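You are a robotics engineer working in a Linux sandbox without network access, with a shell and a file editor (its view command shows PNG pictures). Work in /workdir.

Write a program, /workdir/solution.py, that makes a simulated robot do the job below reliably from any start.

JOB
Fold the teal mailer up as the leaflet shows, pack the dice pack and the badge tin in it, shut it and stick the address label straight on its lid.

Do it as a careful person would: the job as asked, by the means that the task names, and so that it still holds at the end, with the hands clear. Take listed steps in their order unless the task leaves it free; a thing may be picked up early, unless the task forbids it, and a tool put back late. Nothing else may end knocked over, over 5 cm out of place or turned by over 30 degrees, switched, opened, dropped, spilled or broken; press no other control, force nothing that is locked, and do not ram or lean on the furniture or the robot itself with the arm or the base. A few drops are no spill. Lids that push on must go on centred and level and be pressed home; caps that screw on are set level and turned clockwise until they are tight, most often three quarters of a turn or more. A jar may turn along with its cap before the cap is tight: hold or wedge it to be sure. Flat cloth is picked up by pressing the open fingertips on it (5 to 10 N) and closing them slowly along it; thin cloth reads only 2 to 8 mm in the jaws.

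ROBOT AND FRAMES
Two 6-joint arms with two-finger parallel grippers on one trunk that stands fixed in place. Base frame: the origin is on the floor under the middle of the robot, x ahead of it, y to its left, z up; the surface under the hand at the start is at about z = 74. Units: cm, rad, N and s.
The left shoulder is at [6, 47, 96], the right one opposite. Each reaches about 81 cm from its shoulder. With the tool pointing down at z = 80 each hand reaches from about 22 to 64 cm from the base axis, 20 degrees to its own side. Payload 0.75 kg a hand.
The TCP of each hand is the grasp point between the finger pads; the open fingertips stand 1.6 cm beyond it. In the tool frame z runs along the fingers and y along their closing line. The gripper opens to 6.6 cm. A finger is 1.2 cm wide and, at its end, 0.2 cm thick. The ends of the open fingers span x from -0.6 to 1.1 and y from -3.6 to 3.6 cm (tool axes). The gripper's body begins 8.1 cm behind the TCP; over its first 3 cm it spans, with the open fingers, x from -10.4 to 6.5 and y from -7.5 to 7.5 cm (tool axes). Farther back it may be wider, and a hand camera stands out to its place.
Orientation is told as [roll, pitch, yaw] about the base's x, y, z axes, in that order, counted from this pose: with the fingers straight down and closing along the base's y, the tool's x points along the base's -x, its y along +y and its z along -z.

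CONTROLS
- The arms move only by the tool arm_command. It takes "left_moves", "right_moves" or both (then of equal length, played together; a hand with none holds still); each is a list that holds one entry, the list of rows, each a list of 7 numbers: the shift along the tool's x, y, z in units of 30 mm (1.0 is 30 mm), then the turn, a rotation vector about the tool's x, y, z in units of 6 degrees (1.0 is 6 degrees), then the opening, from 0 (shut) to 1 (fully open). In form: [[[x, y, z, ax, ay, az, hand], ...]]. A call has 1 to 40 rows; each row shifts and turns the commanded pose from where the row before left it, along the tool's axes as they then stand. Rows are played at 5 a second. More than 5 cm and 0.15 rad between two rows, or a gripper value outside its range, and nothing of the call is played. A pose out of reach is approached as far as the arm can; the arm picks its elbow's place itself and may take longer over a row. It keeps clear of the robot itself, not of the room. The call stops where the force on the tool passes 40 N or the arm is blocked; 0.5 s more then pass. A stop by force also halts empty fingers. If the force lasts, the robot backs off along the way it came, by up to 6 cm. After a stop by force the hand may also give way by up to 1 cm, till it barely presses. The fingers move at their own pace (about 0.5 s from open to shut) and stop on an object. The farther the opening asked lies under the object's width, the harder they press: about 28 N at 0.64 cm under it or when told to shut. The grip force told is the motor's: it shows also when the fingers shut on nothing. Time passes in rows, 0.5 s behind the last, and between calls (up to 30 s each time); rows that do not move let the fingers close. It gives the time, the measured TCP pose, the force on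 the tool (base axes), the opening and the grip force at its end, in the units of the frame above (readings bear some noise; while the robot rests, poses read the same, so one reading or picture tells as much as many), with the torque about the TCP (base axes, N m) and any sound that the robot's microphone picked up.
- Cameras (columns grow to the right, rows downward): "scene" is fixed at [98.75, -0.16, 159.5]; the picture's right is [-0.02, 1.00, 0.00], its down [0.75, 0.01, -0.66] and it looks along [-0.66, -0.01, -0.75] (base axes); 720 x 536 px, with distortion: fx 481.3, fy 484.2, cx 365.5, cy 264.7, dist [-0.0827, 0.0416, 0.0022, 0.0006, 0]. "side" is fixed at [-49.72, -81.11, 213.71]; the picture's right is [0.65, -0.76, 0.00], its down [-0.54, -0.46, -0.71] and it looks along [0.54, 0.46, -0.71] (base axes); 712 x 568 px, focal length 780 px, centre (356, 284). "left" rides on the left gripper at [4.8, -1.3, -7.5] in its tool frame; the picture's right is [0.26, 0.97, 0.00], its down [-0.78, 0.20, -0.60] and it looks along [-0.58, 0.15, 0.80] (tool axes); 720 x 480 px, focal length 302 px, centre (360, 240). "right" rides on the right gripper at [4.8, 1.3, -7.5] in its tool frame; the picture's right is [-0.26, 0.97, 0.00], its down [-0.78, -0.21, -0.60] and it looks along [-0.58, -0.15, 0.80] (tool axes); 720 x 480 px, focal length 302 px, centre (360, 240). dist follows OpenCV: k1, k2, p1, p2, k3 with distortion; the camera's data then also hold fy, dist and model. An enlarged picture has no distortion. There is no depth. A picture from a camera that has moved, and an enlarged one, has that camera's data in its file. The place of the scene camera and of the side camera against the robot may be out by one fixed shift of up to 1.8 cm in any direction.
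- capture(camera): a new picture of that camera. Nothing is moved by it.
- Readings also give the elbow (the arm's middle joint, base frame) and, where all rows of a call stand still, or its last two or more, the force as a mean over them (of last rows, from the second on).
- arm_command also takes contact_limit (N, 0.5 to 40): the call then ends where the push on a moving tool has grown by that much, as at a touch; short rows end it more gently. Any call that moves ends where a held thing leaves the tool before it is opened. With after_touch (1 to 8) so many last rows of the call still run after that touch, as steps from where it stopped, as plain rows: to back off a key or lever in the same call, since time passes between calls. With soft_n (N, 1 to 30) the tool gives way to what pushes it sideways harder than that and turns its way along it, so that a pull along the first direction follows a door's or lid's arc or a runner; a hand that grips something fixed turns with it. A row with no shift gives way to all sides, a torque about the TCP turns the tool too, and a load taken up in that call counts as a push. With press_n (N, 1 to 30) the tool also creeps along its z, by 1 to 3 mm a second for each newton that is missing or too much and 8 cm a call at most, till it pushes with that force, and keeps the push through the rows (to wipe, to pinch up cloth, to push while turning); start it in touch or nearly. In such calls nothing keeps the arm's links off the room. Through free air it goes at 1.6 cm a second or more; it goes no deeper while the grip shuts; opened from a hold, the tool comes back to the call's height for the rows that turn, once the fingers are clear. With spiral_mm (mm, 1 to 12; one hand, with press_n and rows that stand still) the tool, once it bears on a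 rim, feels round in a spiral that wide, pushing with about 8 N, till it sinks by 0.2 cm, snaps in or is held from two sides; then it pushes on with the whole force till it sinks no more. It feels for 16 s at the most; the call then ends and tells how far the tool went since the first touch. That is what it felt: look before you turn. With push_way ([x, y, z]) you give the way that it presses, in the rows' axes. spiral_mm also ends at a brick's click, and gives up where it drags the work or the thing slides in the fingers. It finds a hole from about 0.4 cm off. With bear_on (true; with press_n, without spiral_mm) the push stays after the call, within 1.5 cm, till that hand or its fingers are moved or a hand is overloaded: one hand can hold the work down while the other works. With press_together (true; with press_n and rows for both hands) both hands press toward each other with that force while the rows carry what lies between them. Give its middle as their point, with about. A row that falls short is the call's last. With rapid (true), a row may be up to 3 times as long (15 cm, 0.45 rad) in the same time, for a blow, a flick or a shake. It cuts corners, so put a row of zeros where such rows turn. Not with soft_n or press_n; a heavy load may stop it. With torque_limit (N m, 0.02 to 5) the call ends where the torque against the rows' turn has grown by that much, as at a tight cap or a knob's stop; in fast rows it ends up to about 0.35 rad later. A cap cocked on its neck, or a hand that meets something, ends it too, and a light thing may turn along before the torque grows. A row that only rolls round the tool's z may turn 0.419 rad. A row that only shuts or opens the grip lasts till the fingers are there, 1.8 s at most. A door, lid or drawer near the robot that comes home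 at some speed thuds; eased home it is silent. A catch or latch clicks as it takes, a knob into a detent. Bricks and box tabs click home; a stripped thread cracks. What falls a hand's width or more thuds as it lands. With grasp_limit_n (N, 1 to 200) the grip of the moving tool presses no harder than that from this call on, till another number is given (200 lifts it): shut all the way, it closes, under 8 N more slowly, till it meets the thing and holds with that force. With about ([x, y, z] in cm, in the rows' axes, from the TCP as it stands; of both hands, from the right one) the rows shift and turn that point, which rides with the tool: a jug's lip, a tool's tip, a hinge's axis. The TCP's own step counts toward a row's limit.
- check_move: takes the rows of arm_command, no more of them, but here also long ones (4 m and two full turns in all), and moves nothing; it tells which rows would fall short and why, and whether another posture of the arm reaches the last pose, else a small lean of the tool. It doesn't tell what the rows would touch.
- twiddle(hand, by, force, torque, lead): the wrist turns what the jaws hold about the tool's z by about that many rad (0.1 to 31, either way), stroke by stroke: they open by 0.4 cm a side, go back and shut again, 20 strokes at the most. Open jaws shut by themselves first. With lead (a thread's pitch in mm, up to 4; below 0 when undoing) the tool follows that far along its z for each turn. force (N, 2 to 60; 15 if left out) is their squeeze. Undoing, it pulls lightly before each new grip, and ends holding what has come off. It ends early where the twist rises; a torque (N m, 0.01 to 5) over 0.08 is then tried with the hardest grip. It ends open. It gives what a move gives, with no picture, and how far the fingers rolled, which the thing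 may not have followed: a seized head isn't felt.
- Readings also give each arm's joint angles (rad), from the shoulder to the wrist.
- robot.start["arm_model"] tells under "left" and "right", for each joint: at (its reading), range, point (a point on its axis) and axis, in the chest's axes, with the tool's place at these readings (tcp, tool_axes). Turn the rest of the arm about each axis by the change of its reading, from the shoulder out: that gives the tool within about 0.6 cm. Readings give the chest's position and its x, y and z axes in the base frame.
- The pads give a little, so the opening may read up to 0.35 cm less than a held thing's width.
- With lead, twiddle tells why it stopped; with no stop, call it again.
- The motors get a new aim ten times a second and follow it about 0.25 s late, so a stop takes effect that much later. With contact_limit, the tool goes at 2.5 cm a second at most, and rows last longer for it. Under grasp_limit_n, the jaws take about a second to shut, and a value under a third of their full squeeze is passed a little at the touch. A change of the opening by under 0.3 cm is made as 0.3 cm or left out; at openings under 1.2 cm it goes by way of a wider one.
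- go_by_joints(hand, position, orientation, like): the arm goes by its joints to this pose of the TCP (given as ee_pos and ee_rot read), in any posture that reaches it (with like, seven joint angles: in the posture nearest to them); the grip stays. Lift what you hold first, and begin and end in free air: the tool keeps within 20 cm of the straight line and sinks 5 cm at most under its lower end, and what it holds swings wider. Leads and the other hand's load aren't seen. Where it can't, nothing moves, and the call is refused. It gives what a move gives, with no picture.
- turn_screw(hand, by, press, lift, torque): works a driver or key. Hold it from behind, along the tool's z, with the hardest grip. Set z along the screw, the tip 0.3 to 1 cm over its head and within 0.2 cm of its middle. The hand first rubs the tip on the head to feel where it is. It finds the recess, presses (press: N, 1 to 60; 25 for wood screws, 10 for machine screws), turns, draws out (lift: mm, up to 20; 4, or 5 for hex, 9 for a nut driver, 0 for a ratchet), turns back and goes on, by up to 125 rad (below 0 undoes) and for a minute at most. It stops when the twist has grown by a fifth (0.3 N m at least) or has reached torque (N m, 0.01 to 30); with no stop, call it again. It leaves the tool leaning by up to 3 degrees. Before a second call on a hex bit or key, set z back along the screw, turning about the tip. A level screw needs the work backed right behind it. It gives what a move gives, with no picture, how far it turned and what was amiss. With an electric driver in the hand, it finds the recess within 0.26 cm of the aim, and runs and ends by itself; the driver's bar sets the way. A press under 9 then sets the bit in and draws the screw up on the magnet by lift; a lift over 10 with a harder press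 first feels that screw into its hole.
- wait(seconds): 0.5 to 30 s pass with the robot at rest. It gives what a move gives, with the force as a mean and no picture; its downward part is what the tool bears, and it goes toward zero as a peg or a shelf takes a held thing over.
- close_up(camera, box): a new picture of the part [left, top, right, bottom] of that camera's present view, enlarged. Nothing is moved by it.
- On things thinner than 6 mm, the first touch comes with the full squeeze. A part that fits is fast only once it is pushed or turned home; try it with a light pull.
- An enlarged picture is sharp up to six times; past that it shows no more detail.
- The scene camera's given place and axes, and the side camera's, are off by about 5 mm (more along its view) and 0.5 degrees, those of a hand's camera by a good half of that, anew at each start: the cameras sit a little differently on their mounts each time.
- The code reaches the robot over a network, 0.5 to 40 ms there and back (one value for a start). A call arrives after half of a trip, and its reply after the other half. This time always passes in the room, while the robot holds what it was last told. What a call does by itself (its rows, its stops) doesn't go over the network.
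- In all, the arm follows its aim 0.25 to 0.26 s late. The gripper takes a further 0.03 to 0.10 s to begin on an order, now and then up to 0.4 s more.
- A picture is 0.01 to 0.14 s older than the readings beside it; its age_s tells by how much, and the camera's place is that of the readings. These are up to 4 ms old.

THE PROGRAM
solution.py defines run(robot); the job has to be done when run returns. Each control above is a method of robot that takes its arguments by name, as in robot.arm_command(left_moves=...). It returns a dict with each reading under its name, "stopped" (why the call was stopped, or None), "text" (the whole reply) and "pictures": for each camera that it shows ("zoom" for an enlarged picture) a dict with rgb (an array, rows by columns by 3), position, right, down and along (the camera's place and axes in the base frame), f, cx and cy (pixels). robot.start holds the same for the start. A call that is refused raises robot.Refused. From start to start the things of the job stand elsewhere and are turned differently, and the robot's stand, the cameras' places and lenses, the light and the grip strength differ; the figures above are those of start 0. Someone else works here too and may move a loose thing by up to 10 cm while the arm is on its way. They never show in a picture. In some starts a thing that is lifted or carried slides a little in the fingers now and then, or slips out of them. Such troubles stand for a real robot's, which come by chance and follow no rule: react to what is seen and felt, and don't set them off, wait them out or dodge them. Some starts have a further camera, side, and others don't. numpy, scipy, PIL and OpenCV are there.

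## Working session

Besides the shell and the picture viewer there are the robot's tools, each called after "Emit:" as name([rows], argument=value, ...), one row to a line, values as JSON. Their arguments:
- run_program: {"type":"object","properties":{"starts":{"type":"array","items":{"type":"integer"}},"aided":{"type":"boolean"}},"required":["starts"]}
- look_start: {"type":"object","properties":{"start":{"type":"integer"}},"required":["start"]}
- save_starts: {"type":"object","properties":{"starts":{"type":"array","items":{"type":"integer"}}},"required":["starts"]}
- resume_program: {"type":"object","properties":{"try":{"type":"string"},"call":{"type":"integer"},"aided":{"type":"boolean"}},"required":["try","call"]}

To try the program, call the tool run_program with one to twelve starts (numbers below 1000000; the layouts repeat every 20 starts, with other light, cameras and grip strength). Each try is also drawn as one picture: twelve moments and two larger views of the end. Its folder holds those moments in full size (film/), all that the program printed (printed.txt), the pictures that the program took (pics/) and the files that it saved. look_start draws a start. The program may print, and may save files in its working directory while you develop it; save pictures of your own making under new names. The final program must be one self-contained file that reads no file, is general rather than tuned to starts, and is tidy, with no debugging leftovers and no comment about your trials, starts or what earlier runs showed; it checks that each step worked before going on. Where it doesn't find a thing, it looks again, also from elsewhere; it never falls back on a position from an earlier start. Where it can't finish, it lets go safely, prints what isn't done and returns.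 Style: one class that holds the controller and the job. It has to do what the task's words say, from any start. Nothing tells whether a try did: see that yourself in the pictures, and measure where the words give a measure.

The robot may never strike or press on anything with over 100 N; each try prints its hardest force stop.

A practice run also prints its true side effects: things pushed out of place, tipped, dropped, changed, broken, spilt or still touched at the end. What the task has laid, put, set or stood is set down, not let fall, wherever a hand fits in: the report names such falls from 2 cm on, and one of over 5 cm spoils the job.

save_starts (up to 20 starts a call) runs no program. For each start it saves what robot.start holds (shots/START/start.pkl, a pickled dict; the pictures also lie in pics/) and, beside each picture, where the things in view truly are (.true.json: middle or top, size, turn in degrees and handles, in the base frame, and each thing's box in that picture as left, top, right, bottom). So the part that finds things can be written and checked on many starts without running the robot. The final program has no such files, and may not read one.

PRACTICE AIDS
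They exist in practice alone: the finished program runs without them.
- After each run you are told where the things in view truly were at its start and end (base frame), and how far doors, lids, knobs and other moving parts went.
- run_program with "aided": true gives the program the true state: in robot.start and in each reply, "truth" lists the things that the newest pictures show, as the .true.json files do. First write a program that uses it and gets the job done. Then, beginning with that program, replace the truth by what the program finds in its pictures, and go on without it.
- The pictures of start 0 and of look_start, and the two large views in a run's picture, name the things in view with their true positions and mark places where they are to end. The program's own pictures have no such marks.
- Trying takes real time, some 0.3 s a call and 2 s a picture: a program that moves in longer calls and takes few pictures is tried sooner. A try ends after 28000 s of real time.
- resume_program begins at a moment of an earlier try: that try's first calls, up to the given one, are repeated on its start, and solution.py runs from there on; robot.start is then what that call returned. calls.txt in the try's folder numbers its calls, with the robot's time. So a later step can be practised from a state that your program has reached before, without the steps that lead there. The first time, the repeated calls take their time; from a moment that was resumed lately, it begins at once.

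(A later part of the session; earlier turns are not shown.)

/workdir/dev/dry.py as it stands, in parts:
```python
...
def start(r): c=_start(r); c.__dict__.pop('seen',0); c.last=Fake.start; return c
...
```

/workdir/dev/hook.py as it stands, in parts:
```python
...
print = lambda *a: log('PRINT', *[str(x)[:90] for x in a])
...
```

View /workdir/v/a.png

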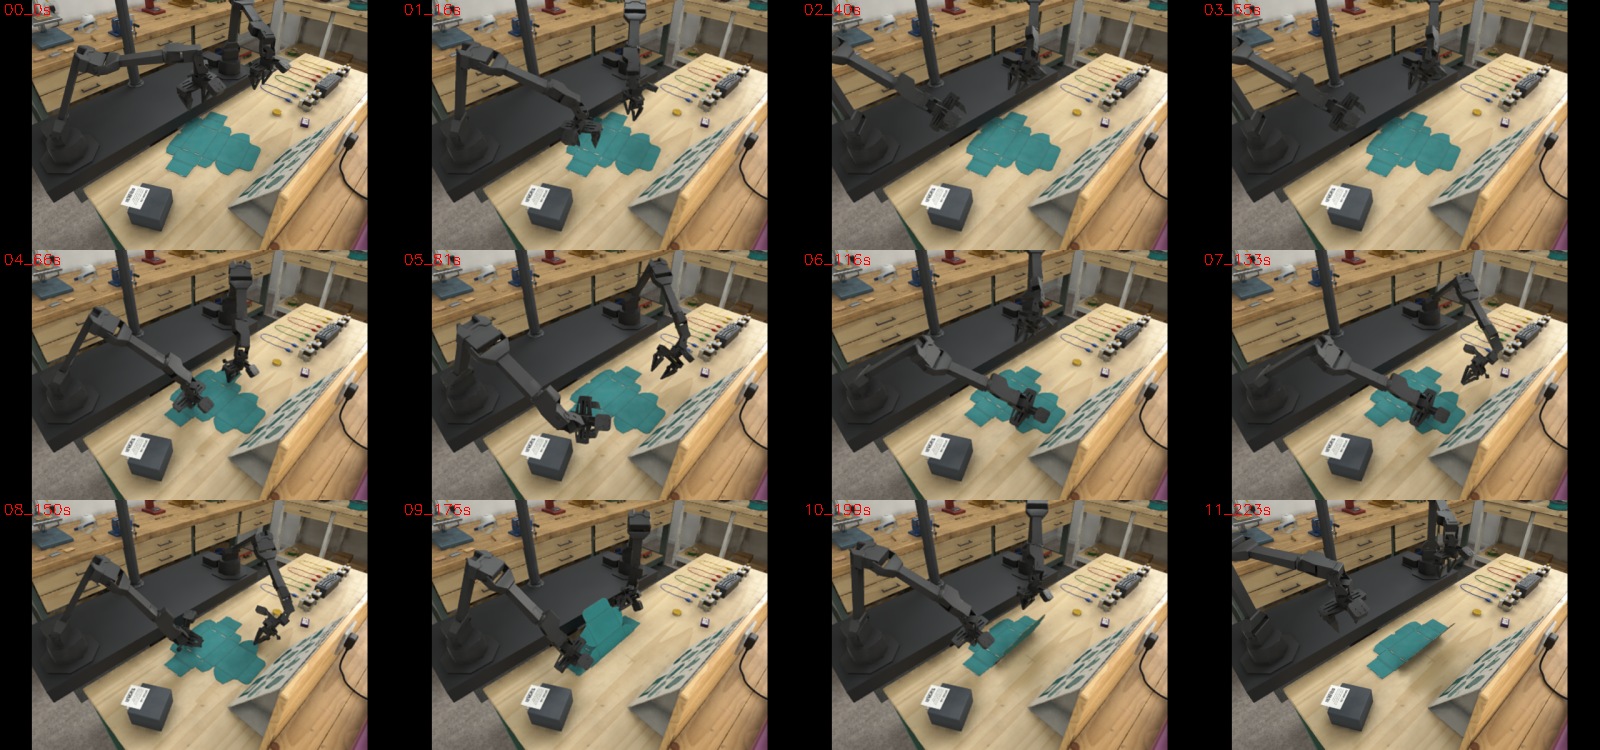

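```bash
cd /workdir && cat > solution.py <<'E'
def run(robot):
    print(robot.start['text'])
E
```

```text
(no output)
```

Emit:
resume_program(try="151_start243", call=75)

```text
start 243: the program ran to its end; ended at 183 s after 0 calls; force stops 0; side effects: mailer left dust is still touched; mailer right inner is still touched; picture: runs/153_start243/film.png
truly, at the start (base frame, cm): teal mailer middle [28.5, 1.1, 74.1], turned -72.0 degrees; dice pack middle [57.3, 46.5, 74.9], turned -69.0 degrees; teal mailer inside top [28.9, 1.2, 74.3], turned -72.0 degrees; badge tin middle [42.8, 43.5, 74.8], turned -7.0 degrees; address label middle [38.6, -39.0, 81.5], turned -59.0 degrees; teal mailer left lid wing middle [41.0, 16.1, 74.1], turned to 0.0 degrees (shut 90.0, open 0.0); teal mailer right outer wall middle [32.4, -10.6, 74.1], turned to -0.0 degrees (shut 90.0, open 0.0); teal mailer left back ear middle [32.8, 14.5, 74.1], turned to 0.0 degrees (shut 90.0, open 0.0); teal mailer right back ear middle [39.9, -7.1, 74.1], turned to 0.0 degrees (shut 90.0, open 0.0); teal mailer right wall top middle [33.4, -13.7, 74.1], turned to 0.0 degrees (shut 90.0, open 0.0); teal mailer back wall middle [36.5, 3.7, 74.1], turned to -0.0 degrees (shut 90.0, open 0.0); teal mailer right inner wall middle [34.4, -16.8, 74.1], turned to 0.0 degrees (shut 90.0, open 0.0); teal mailer right front ear middle [24.3, -12.3, 74.1], turned to -0.0 degrees (shut 90.0, open 0.0); teal mailer left inner wall middle [22.6, 19.0, 74.1], turned to 0.0 degrees (shut 90.0, open 0.0); teal mailer right lid wing middle [47.5, -3.5, 74.1], turned to 0.0 degrees (shut 90.0, open 0.0); teal mailer left wall top middle [23.6, 15.9, 74.1], turned to 0.0 degrees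 (shut 90.0, open 0.0)
truly, at the end (base frame, cm): teal mailer middle [30.9, 1.5, 74.1], turned -84.0 degrees; dice pack middle [57.3, 46.5, 74.9], turned -69.0 degrees; teal mailer inside top [31.3, 1.5, 74.3], turned -84.0 degrees; badge tin middle [42.8, 43.5, 74.8], turned -7.0 degrees; address label middle [38.6, -39.0, 81.5], turned -59.0 degrees; teal mailer right inner wall middle [32.8, -17.2, 74.1], turned to 0.8 degrees (shut 90.0, open 0.0); teal mailer right wall top middle [32.5, -14.0, 74.1], turned to -0.7 degrees (shut 90.0, open 0.0); teal mailer left lid wing middle [29.8, 11.8, 83.8], turned to 10.1 degrees (shut 90.0, open 0.0); teal mailer right outer wall middle [32.1, -10.7, 74.1], turned to 0.0 degrees (shut 90.0, open 0.0); teal mailer right back ear middle [36.3, -9.4, 76.7], turned to 0.2 degrees (shut 90.0, open 0.0); teal mailer left back ear middle [34.1, 13.2, 76.7], turned to 0.1 degrees (shut 90.0, open 0.0); teal mailer left outer wall middle [29.7, 13.8, 74.2], turned to 0.0 degrees (shut 90.0, open 0.0); teal mailer left wall top middle [29.4, 17.0, 74.2], turned to 0.3 degrees (shut 90.0, open 0.0); teal mailer right lid wing middle [32.1, -8.8, 84.0], turned to 0.4 degrees (shut 90.0, open 0.0); teal mailer right front ear middle [23.9, -10.6, 74.2], turned to 0.1 degrees (shut 90.0, open 0.0); teal mailer left inner wall middle [29.1, 20.2, 74.2], turned to -0.0 degrees (shut 90.0, open 0.0)
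truly, parts that move: teal mailer left lid wing turns from 90 (shut) to 0 (open) degrees: 0 at the start, -0.1 to 40.1 on the way, 10.1 at the end; teal mailer right outer wall turns from 90 (shut) to 0 (open) degrees: -0 at the start, -4 to 0.5 on the way, 0 at the end; teal mailer left back ear turns from 90 (shut) to 0 (open) degrees: 0 at the start, 0 to 0.1 on the way, 0.1 at the end; teal mailer right back ear turns from 90 (shut) to 0 (open) degrees: 0 at the start, 0 to 0.2 on the way, 0.2 at the end; teal mailer right wall top turns from 90 (shut) to 0 (open) degrees: 0 at the start, -0.7 to 2 on the way, -0.7 at the end; teal mailer back wall turns from 90 (shut) to 0 (open) degrees: -0 at the start, -0.1 to 57.4 on the way, 46.2 at the end; teal mailer right inner wall turns from 90 (shut) to 0 (open) degrees: 0 at the start, 0 to 3 on the way, 0.8 at the end; teal mailer right front ear turns from 90 (shut) to 0 (open) degrees: -0 at the start, -0 to 0.1 on the way, 0.1 at the end
clock: 182.7
left_ee_pos: [28.41, 14.35, 85.03]
left_ee_rot: [-1.313, 0.946, 0.583]
left_ft_force: [1.1, 6.4, 9.9]
left_torque: [0.04, 0.07, 0.01]
left_width: 0.18
left_finger_force: 33.3
left_joint angles: [0.752, 0.571, 0.0, 2.583, 2.695, 1.433, -0.614]
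left_elbow: [21.5, 32.49, 117.99]
left hand out of reach, approached as far as the arm can: row 14 (row 14: the arm would meet the robot's body; short by 0.4 cm and 0.035 rad)
right_ee_pos: [33.48, -16.48, 75.56]
right_ee_rot: [0.341, -0.038, 0.199]
right_ft_force: [-4.0, -2.6, 20.7]
right_torque: [0.17, -0.04, -0.3]
right_width: 0.0
right_finger_force: 25.5
right_joint angles: [0.703, 0.515, 0.0, 2.028, 0.637, 0.48, -0.056]
right_elbow: [21.19, -34.09, 119.2]
left joints allow a turn about the tool's z of: [2.443, -0.175]
chest position: [-0.04, 0.02, 96.01]
chest axes: [[1.0, 0.0, 0.0004], [0.0, 1.0, -0.0003], [-0.0004, 0.0003, 1.0]]
```

Emit:
resume_program(try="151_start243", call=109)

```text
start 243: the program ran to its end; ended at 274 s after 0 calls; force stops 0; side effects: mailer is still touched; picture: runs/154_start243/film.png
truly, at the start (base frame, cm): teal mailer middle [28.5, 1.1, 74.1], turned -72.0 degrees; dice pack middle [57.3, 46.5, 74.9], turned -69.0 degrees; teal mailer inside top [28.9, 1.2, 74.3], turned -72.0 degrees; badge tin middle [42.8, 43.5, 74.8], turned -7.0 degrees; address label middle [38.6, -39.0, 81.5], turned -59.0 degrees; teal mailer left lid wing middle [41.0, 16.1, 74.1], turned to 0.0 degrees (shut 90.0, open 0.0); teal mailer right outer wall middle [32.4, -10.6, 74.1], turned to -0.0 degrees (shut 90.0, open 0.0); teal mailer left back ear middle [32.8, 14.5, 74.1], turned to 0.0 degrees (shut 90.0, open 0.0); teal mailer right back ear middle [39.9, -7.1, 74.1], turned to 0.0 degrees (shut 90.0, open 0.0); teal mailer right wall top middle [33.4, -13.7, 74.1], turned to 0.0 degrees (shut 90.0, open 0.0); teal mailer back wall middle [36.5, 3.7, 74.1], turned to -0.0 degrees (shut 90.0, open 0.0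); teal mailer right inner wall middle [34.4, -16.8, 74.1], turned to 0.0 degrees (shut 90.0, open 0.0); teal mailer right front ear middle [24.3, -12.3, 74.1], turned to -0.0 degrees (shut 90.0, open 0.0); teal mailer left inner wall middle [22.6, 19.0, 74.1], turned to 0.0 degrees (shut 90.0, open 0.0); teal mailer right lid wing middle [47.5, -3.5, 74.1], turned to 0.0 degrees (shut 90.0, open 0.0); teal mailer left wall top middle [23.6, 15.9, 74.1], turned to 0.0 degrees (shut 90.0, open 0.0)
truly, at the end (base frame, cm): teal mailer middle [25.7, -0.4, 74.1], turned -69.0 degrees; dice pack middle [57.3, 46.5, 74.9], turned -69.0 degrees; teal mailer inside top [26.1, -0.2, 74.3], turned -69.0 degrees; badge tin middle [42.8, 43.5, 74.8], turned -7.0 degrees; address label middle [38.6, -39.0, 81.5], turned -59.0 degrees; teal mailer front wall middle [17.9, -3.3, 74.2], turned to 1.0 degrees (shut 90.0, open 0.0); teal mailer right front ear middle [22.1, -13.9, 74.2], turned to 0.1 degrees (shut 90.0, open 0.0); teal mailer right outer wall middle [30.1, -11.8, 74.2], turned to 0.1 degrees (shut 90.0, open 0.0); teal mailer right wall top middle [31.2, -14.9, 74.2], turned to -0.1 degrees (shut 90.0, open 0.0); teal mailer back wall middle [32.4, 2.2, 76.5], turned to 53.1 degrees (shut 90.0, open 0.0); teal mailer right back ear middle [36.4, -8.5, 76.4], turned to 0.2 degrees (shut 90.0, open 0.0); teal mailer left inner wall middle [19.0, 17.2, 74.2], turned to -0.0 degrees (shut 90.0, open 0.0); teal mailer left wall top middle [20.1, 14.2, 74.2], turned to 0.2 degrees (shut 90.0, open 0.0); teal mailer right inner wall middle [32.4, -17.9, 74.2], turned to 0.1 degrees (shut 90.0, open 0.0); teal mailer left outer wall middle [21.3, 11.1, 74.2], turned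 to 0.0 degrees (shut 90.0, open 0.0); teal mailer left back ear middle [28.3, 12.8, 76.4], turned to 0.1 degrees (shut 90.0, open 0.0)
truly, parts that move: teal mailer left lid wing turns from 90 (shut) to 0 (open) degrees: 0 at the start, 0 to 20.6 on the way, 20.6 at the end; teal mailer right outer wall turns from 90 (shut) to 0 (open) degrees: -0 at the start, -2.1 to 0.1 on the way, 0.1 at the end; teal mailer left back ear turns from 90 (shut) to 0 (open) degrees: 0 at the start, 0 to 0.1 on the way, 0.1 at the end; teal mailer right back ear turns from 90 (shut) to 0 (open) degrees: 0 at the start, 0 to 0.2 on the way, 0.2 at the end; teal mailer right wall top turns from 90 (shut) to 0 (open) degrees: 0 at the start, -0.7 to 0.8 on the way, -0.1 at the end; teal mailer back wall turns from 90 (shut) to 0 (open) degrees: -0 at the start, -0 to 59.3 on the way, 53.1 at the end; teal mailer right inner wall turns from 90 (shut) to 0 (open) degrees: 0 at the start, 0 to 1.4 on the way, 0.1 at the end; teal mailer right front ear turns from 90 (shut) to 0 (open) degrees: -0 at the start, -0 to 0.1 on the way, 0.1 at the end
clock: 274.1
left_ee_pos: [16.47, 17.94, 87.04]
left_ee_rot: [0.159, 0.986, 1.561]
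left_ft_force: [1.6, -2.1, 4.6]
left_torque: [0.28, -0.14, -0.02]
left_width: 5.29
left_finger_force: 0.1
left_joint angles: [0.742, 0.047, 0.0, 2.705, 1.833, 0.841, 0.555]
left_elbow: [11.4, 41.99, 125.69]
left hand out of reach, approached as far as the arm can: row 14 (row 14: the arm would meet the robot's body; short by 0.5 cm and 0.14 rad)
right_ee_pos: [23.53, -6.45, 75.64]
right_ee_rot: [-0.084, -0.665, 2.302]
right_ft_force: [-2.2, -0.5, 32.0]
right_torque: [0.26, 0.6, -0.04]
right_width: 0.0
right_finger_force: 22.8
right_joint angles: [0.89, 0.641, 0.0, 1.929, 1.138, 0.712, -2.332]
right_elbow: [20.29, -29.39, 116.5]
left joints allow a turn about the tool's z of: [3.491, 0.0]
chest position: [-0.03, 0.01, 96.01]
chest axes: [[1.0, 0.0, 0.0003], [0.0, 1.0, -0.0001], [-0.0003, 0.0001, 1.0]]
```

```bash
cd /workdir && cat > solution.py <<'E'
def show(r):
    print(r['left_ee_pos'], r['left_ee_rot'], r['left_ft_force'], [l for l in r['text'].split('\n') if 'reach' in l])
def run(robot):
    show(robot.start)
    z=[0,0,0,0,0,0,0]
    show(robot.arm_command(left_moves=[[z]*3]))
    show(robot.arm_command(left_moves=[[[0,0,0,0,0,1,0]]*3]))
    show(robot.arm_command(left_moves=[[[0,0,0,0,0,-1,0]]*6]))
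    show(robot.arm_command(left_moves=[[z]*3]))
    show(robot.arm_command(left_moves=[[[0,0,0,0,0,1,0]]*3]))
    show(robot.arm_command(left_moves=[[[-.3,0,0,0,0,0,0]]*4]))
    show(robot.arm_command(left_moves=[[z]*3]))
    show(robot.arm_command(left_moves=[[[.3,0,0,0,0,0,0]]*4]))
E
```

```text
(no output)
```

Emit:
resume_program(try="151_start243", call=75)

```text
start 243: the program ran to its end; ended at 193 s after 8 calls; force stops 0; side effects: mailer left dust is still touched; mailer right inner is still touched; picture: runs/155_start243/film.png
truly, at the start (base frame, cm): teal mailer middle [28.5, 1.1, 74.1], turned -72.0 degrees; dice pack middle [57.3, 46.5, 74.9], turned -69.0 degrees; teal mailer inside top [28.9, 1.2, 74.3], turned -72.0 degrees; badge tin middle [42.8, 43.5, 74.8], turned -7.0 degrees; address label middle [38.6, -39.0, 81.5], turned -59.0 degrees; teal mailer left lid wing middle [41.0, 16.1, 74.1], turned to 0.0 degrees (shut 90.0, open 0.0); teal mailer right outer wall middle [32.4, -10.6, 74.1], turned to -0.0 degrees (shut 90.0, open 0.0); teal mailer left back ear middle [32.8, 14.5, 74.1], turned to 0.0 degrees (shut 90.0, open 0.0); teal mailer right back ear middle [39.9, -7.1, 74.1], turned to 0.0 degrees (shut 90.0, open 0.0); teal mailer right wall top middle [33.4, -13.7, 74.1], turned to 0.0 degrees (shut 90.0, open 0.0); teal mailer back wall middle [36.5, 3.7, 74.1], turned to -0.0 degrees (shut 90.0, open 0.0); teal mailer right inner wall middle [34.4, -16.8, 74.1], turned to 0.0 degrees (shut 90.0, open 0.0); teal mailer right front ear middle [24.3, -12.3, 74.1], turned to -0.0 degrees (shut 90.0, open 0.0); teal mailer left inner wall middle [22.6, 19.0, 74.1], turned to 0.0 degrees (shut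 90.0, open 0.0); teal mailer right lid wing middle [47.5, -3.5, 74.1], turned to 0.0 degrees (shut 90.0, open 0.0); teal mailer left wall top middle [23.6, 15.9, 74.1], turned to 0.0 degrees (shut 90.0, open 0.0)
truly, at the end (base frame, cm): teal mailer middle [31.9, 1.6, 74.3], turned -87.0 degrees; dice pack middle [57.3, 46.5, 74.9], turned -69.0 degrees; teal mailer inside top [32.3, 1.6, 74.4], turned -87.0 degrees; badge tin middle [42.8, 43.5, 74.8], turned -7.0 degrees; address label middle [38.6, -39.0, 81.5], turned -59.0 degrees; teal mailer right inner wall middle [32.8, -17.2, 74.1], turned to 1.7 degrees (shut 90.0, open 0.0); teal mailer right wall top middle [32.6, -14.0, 74.2], turned to 0.8 degrees (shut 90.0, open 0.0); teal mailer left lid wing middle [29.8, 11.9, 82.8], turned to 10.9 degrees (shut 90.0, open 0.0); teal mailer right outer wall middle [32.5, -10.7, 74.3], turned to -3.1 degrees (shut 90.0, open 0.0); teal mailer right back ear middle [36.1, -9.6, 76.7], turned to -1.3 degrees (shut 90.0, open 0.0); teal mailer left outer wall middle [31.4, 13.9, 74.2], turned to 0.8 degrees (shut 90.0, open 0.0); teal mailer left back ear middle [35.2, 13.1, 76.4], turned to -1.3 degrees (shut 90.0, open 0.0); teal mailer left wall top middle [31.3, 17.2, 74.2], turned to 0.3 degrees (shut 90.0, open 0.0); teal mailer left front ear middle [23.2, 12.6, 74.2], turned to 0.7 degrees (shut 90.0, open 0.0); teal mailer left inner wall middle [31.1, 20.4, 74.2], turned to -0.0 degrees (shut 90.0, open 0.0); teal mailer right lid wing middle [31.0, -8.7, 83.4], turned to 0.4 degrees (shut 90.0, open 0.0)
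truly, parts that move: teal mailer left lid wing turns from 90 (shut) to 0 (open) degrees: 0 at the start, 0 to 15.4 on the way, 10.9 at the end; teal mailer right outer wall turns from 90 (shut) to 0 (open) degrees: -0 at the start, -3.5 to 1.2 on the way, -3.1 at the end; teal mailer left back ear turns from 90 (shut) to 0 (open) degrees: 0 at the start, -3.4 to 0.1 on the way, -1.3 at the end; teal mailer right back ear turns from 90 (shut) to 0 (open) degrees: 0 at the start, -3.3 to 0.2 on the way, -1.3 at the end; teal mailer right wall top turns from 90 (shut) to 0 (open) degrees: 0 at the start, -0.8 to 1 on the way, 0.8 at the end; teal mailer back wall turns from 90 (shut) to 0 (open) degrees: -0 at the start, -0 to -0 on the way, -0 at the end; teal mailer right inner wall turns from 90 (shut) to 0 (open) degrees: 0 at the start, 0 to 1.7 on the way, 1.7 at the end; teal mailer right front ear turns from 90 (shut) to 0 (open) degrees: -0 at the start, -0 to 1.1 on the way, 1.1 at the end
[28.41, 14.35, 85.03] [-1.313, 0.946, 0.583] [1.1, 6.4, 9.9] ["left hand out of reach, approached as far as the arm can: row 14 (row 14: the arm would meet the robot's body; short by 0.4 cm and 0.035 rad)"]
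[28.37, 14.35, 85.01] [-1.311, 0.946, 0.583] [0.6, 6.5, 10.0] []
[27.58, 14.12, 84.61] [-1.363, 0.667, 0.48] [-0.8, 0.2, 5.0] []
[28.17, 14.39, 84.82] [-1.164, 1.177, 0.747] [-2.9, 4.8, 6.0] []
[28.18, 14.39, 84.83] [-1.162, 1.178, 0.749] [-0.3, 1.7, 6.7] []
[27.96, 14.3, 84.66] [-1.299, 0.93, 0.583] [-2.0, 1.4, 1.7] []
[28.6, 14.56, 82.63] [-1.356, 0.889, 0.482] [-9.8, 2.5, 19.1] []
[28.59, 14.57, 82.58] [-1.356, 0.889, 0.482] [-9.3, 2.2, 18.3] []
[28.46, 14.59, 83.98] [-1.286, 0.914, 0.605] [4.8, -1.5, -13.5] []
```

```bash
cd /workdir && cat > solution.py <<'E'
def show(r):
    print(r['left_ee_pos'], r['left_ee_rot'], [l for l in r['text'].split('\n') if 'reach' in l or 'short' in l])
import numpy as np
from scipy.spatial.transform import Rotation
def run(robot):
    z=[0,0,0,0,0,0,1]
    show(robot.go_by_joints(hand='left',position=[30,20,80],orientation=[0,0,0]))
    a=[.5,0,0,0,0,0,1]; b=[-.5,0,0,0,0,0,1]
    show(robot.check_move(left_moves=[[a]*7+[b]*7]))
    show(robot.arm_command(left_moves=[[a]*7+[b]*7]))
    show(robot.arm_command(left_moves=[[a]*7+[b]*4+[a]*4+[b]*7]))
    show(robot.arm_command(left_moves=[[a]*7]))
    show(robot.arm_command(left_moves=[[b]*7]))
E
```

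```text
(no output)
```

Emit:
resume_program(try="151_start243", call=2)

```text
start 243: the program crashed; ended at 4 s after 2 calls; force stops 0; side effects: none; picture: runs/156_start243/film.png
truly, at the start (base frame, cm): teal mailer middle [28.5, 1.1, 74.1], turned -72.0 degrees; dice pack middle [57.3, 46.5, 74.9], turned -69.0 degrees; teal mailer inside top [28.9, 1.2, 74.3], turned -72.0 degrees; badge tin middle [42.8, 43.5, 74.8], turned -7.0 degrees; address label middle [38.6, -39.0, 81.5], turned -59.0 degrees; teal mailer left lid wing middle [41.0, 16.1, 74.1], turned to 0.0 degrees (shut 90.0, open 0.0); teal mailer right outer wall middle [32.4, -10.6, 74.1], turned to -0.0 degrees (shut 90.0, open 0.0); teal mailer left back ear middle [32.8, 14.5, 74.1], turned to 0.0 degrees (shut 90.0, open 0.0); teal mailer right back ear middle [39.9, -7.1, 74.1], turned to 0.0 degrees (shut 90.0, open 0.0); teal mailer right wall top middle [33.4, -13.7, 74.1], turned to 0.0 degrees (shut 90.0, open 0.0); teal mailer back wall middle [36.5, 3.7, 74.1], turned to -0.0 degrees (shut 90.0, open 0.0); teal mailer right inner wall middle [34.4, -16.8, 74.1], turned to 0.0 degrees (shut 90.0, open 0.0); teal mailer right front ear middle [24.3, -12.3, 74.1], turned to -0.0 degrees (shut 90.0, open 0.0); teal mailer left inner wall middle [22.6, 19.0, 74.1], turned to 0.0 degrees (shut 90.0, open 0.0); teal mailer right lid wing middle [47.5, -3.5, 74.1], turned to 0.0 degrees (shut 90.0, open 0.0); teal mailer left wall top middle [23.6, 15.9, 74.1], turned to 0.0 degrees (shut 90.0, open 0.0)
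truly, at the end (base frame, cm): teal mailer middle [28.5, 1.1, 74.1], turned -72.0 degrees; dice pack middle [57.3, 46.5, 74.9], turned -69.0 degrees; teal mailer inside top [28.9, 1.2, 74.3], turned -72.0 degrees; badge tin middle [42.8, 43.5, 74.8], turned -7.0 degrees; address label middle [38.6, -39.0, 81.5], turned -59.0 degrees; teal mailer left back ear middle [32.8, 14.5, 74.1], turned to 0.0 degrees (shut 90.0, open 0.0); teal mailer left inner wall middle [22.6, 19.0, 74.1], turned to 0.0 degrees (shut 90.0, open 0.0); teal mailer left wall top middle [23.6, 15.9, 74.1], turned to 0.0 degrees (shut 90.0, open 0.0); teal mailer left outer wall middle [24.7, 12.8, 74.1], turned to -0.0 degrees (shut 90.0, open 0.0); teal mailer left lid wing middle [41.0, 16.1, 74.1], turned to 0.0 degrees (shut 90.0, open 0.0); teal mailer left front ear middle [17.2, 9.3, 74.1], turned to -0.0 degrees (shut 90.0, open 0.0); teal mailer back wall middle [36.5, 3.7, 74.1], turned to -0.0 degrees (shut 90.0, open 0.0); teal mailer lid middle [44.2, 6.3, 74.1], turned to -0.0 degrees (shut 90.0, open 0.0); teal mailer front wall middle [20.6, -1.5, 74.1], turned to 0.0 degrees (shut 90.0, open 0.0); teal mailer tuck flap middle [51.7, 8.8, 74.1], turned to -0.0 degrees (shut 90.0, open 0.0); label feeder middle [42.8, -36.5, 77.7], turned -59.0 degrees
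truly, parts that move: teal mailer left lid wing turns from 90 (shut) to 0 (open) degrees: 0 at the start, 0 to 0 on the way, 0 at the end; teal mailer right outer wall turns from 90 (shut) to 0 (open) degrees: -0 at the start, -0 to -0 on the way, -0 at the end; teal mailer left back ear turns from 90 (shut) to 0 (open) degrees: 0 at the start, 0 to 0 on the way, 0 at the end; teal mailer right back ear turns from 90 (shut) to 0 (open) degrees: 0 at the start, 0 to 0 on the way, 0 at the end; teal mailer right wall top turns from 90 (shut) to 0 (open) degrees: 0 at the start, 0 to 0 on the way, 0 at the end; teal mailer back wall turns from 90 (shut) to 0 (open) degrees: -0 at the start, -0 to -0 on the way, -0 at the end; teal mailer right inner wall turns from 90 (shut) to 0 (open) degrees: 0 at the start, 0 to 0 on the way, 0 at the end; teal mailer right front ear turns from 90 (shut) to 0 (open) degrees: -0 at the start, -0 to -0 on the way, -0 at the end
[30.0, 20.11, 79.92] [0.003, 0.004, -0.002] []
Traceback (most recent call last):
  File "solution.py", line 9, in run
    show(robot.check_move(left_moves=[[a]*7+[b]*7]))
    ~~~~^^^^^^^^^^^^^^^^^^^^^^^^^^^^^^^^^^^^^^^^^^^^
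  File "solution.py", line 2, in show
    print(r['left_ee_pos'], r['left_ee_rot'], [l for l in r['text'].split('\n') if 'reach' in l or 'short' in l])
          ~^^^^^^^^^^^^^^^
KeyError: 'left_ee_pos'
```

```bash
cd /workdir && sed -i "s/r\['left_ee_pos'\], r\['left_ee_rot'\]/r.get('left_ee_pos'), r.get('left_ee_rot')/" solution.py
```

```text
(no output)
```

Emit:
resume_program(try="151_start243", call=2)

```text
start 243: the program ran to its end; ended at 9 s after 6 calls; force stops 0; side effects: none; picture: runs/157_start243/film.png
truly, at the start (base frame, cm): teal mailer middle [28.5, 1.1, 74.1], turned -72.0 degrees; dice pack middle [57.3, 46.5, 74.9], turned -69.0 degrees; teal mailer inside top [28.9, 1.2, 74.3], turned -72.0 degrees; badge tin middle [42.8, 43.5, 74.8], turned -7.0 degrees; address label middle [38.6, -39.0, 81.5], turned -59.0 degrees; teal mailer left lid wing middle [41.0, 16.1, 74.1], turned to 0.0 degrees (shut 90.0, open 0.0); teal mailer right outer wall middle [32.4, -10.6, 74.1], turned to -0.0 degrees (shut 90.0, open 0.0); teal mailer left back ear middle [32.8, 14.5, 74.1], turned to 0.0 degrees (shut 90.0, open 0.0); teal mailer right back ear middle [39.9, -7.1, 74.1], turned to 0.0 degrees (shut 90.0, open 0.0); teal mailer right wall top middle [33.4, -13.7, 74.1], turned to 0.0 degrees (shut 90.0, open 0.0); teal mailer back wall middle [36.5, 3.7, 74.1], turned to -0.0 degrees (shut 90.0, open 0.0); teal mailer right inner wall middle [34.4, -16.8, 74.1], turned to 0.0 degrees (shut 90.0, open 0.0); teal mailer right front ear middle [24.3, -12.3, 74.1], turned to -0.0 degrees (shut 90.0, open 0.0); teal mailer left inner wall middle [22.6, 19.0, 74.1], turned to 0.0 degrees (shut 90.0, open 0.0);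 teal mailer right lid wing middle [47.5, -3.5, 74.1], turned to 0.0 degrees (shut 90.0, open 0.0); teal mailer left wall top middle [23.6, 15.9, 74.1], turned to 0.0 degrees (shut 90.0, open 0.0)
truly, at the end (base frame, cm): teal mailer middle [28.5, 1.1, 74.1], turned -72.0 degrees; dice pack middle [57.3, 46.5, 74.9], turned -69.0 degrees; teal mailer inside top [28.9, 1.2, 74.3], turned -72.0 degrees; badge tin middle [42.8, 43.5, 74.8], turned -7.0 degrees; address label middle [38.6, -39.0, 81.5], turned -59.0 degrees; teal mailer left back ear middle [32.8, 14.5, 74.1], turned to 0.0 degrees (shut 90.0, open 0.0); teal mailer left inner wall middle [22.6, 19.0, 74.1], turned to 0.0 degrees (shut 90.0, open 0.0); teal mailer left wall top middle [23.6, 15.9, 74.1], turned to 0.0 degrees (shut 90.0, open 0.0); teal mailer left outer wall middle [24.7, 12.8, 74.1], turned to -0.0 degrees (shut 90.0, open 0.0); teal mailer left lid wing middle [41.0, 16.1, 74.1], turned to 0.0 degrees (shut 90.0, open 0.0); teal mailer left front ear middle [17.2, 9.3, 74.1], turned to -0.0 degrees (shut 90.0, open 0.0); teal mailer back wall middle [36.5, 3.7, 74.1], turned to -0.0 degrees (shut 90.0, open 0.0); teal mailer lid middle [44.2, 6.3, 74.1], turned to -0.0 degrees (shut 90.0, open 0.0); teal mailer front wall middle [20.6, -1.5, 74.1], turned to 0.0 degrees (shut 90.0, open 0.0); teal mailer tuck flap middle [51.7, 8.8, 74.1], turned to -0.0 degrees (shut 90.0, open 0.0); label feeder middle [42.8, -36.5, 77.7], turned -59.0 degrees
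truly, parts that move: teal mailer left lid wing turns from 90 (shut) to 0 (open) degrees: 0 at the start, 0 to 0 on the way, 0 at the end; teal mailer right outer wall turns from 90 (shut) to 0 (open) degrees: -0 at the start, -0 to -0 on the way, -0 at the end; teal mailer left back ear turns from 90 (shut) to 0 (open) degrees: 0 at the start, 0 to 0 on the way, 0 at the end; teal mailer right back ear turns from 90 (shut) to 0 (open) degrees: 0 at the start, 0 to 0 on the way, 0 at the end; teal mailer right wall top turns from 90 (shut) to 0 (open) degrees: 0 at the start, 0 to 0 on the way, 0 at the end; teal mailer back wall turns from 90 (shut) to 0 (open) degrees: -0 at the start, -0 to -0 on the way, -0 at the end; teal mailer right inner wall turns from 90 (shut) to 0 (open) degrees: 0 at the start, 0 to 0 on the way, 0 at the end; teal mailer right front ear turns from 90 (shut) to 0 (open) degrees: -0 at the start, -0 to -0 on the way, -0 at the end
[30.0, 20.11, 79.92] [0.003, 0.004, -0.002] []
None None ['every row is in reach']
[20.05, 20.29, 79.33] [0.014, 0.007, -0.007] ["left hand out of reach, approached as far as the arm can: row 7 (row 7: the arm would meet the robot's body; short by 0.4 cm and 0.0 rad)"]
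[20.03, 20.29, 79.33] [0.014, 0.007, -0.007] ["left hand out of reach, approached as far as the arm can: row 1 (row 1: the arm would meet the robot's body; short by 1.5 cm and 0.0 rad)"]
[20.03, 20.3, 79.33] [0.014, 0.007, -0.007] ["left hand out of reach, approached as far as the arm can: row 1 (row 1: the arm would meet the robot's body; short by 1.5 cm and 0.0 rad)"]
[30.06, 20.55, 79.63] [0.009, 0.01, 0.002] []
```

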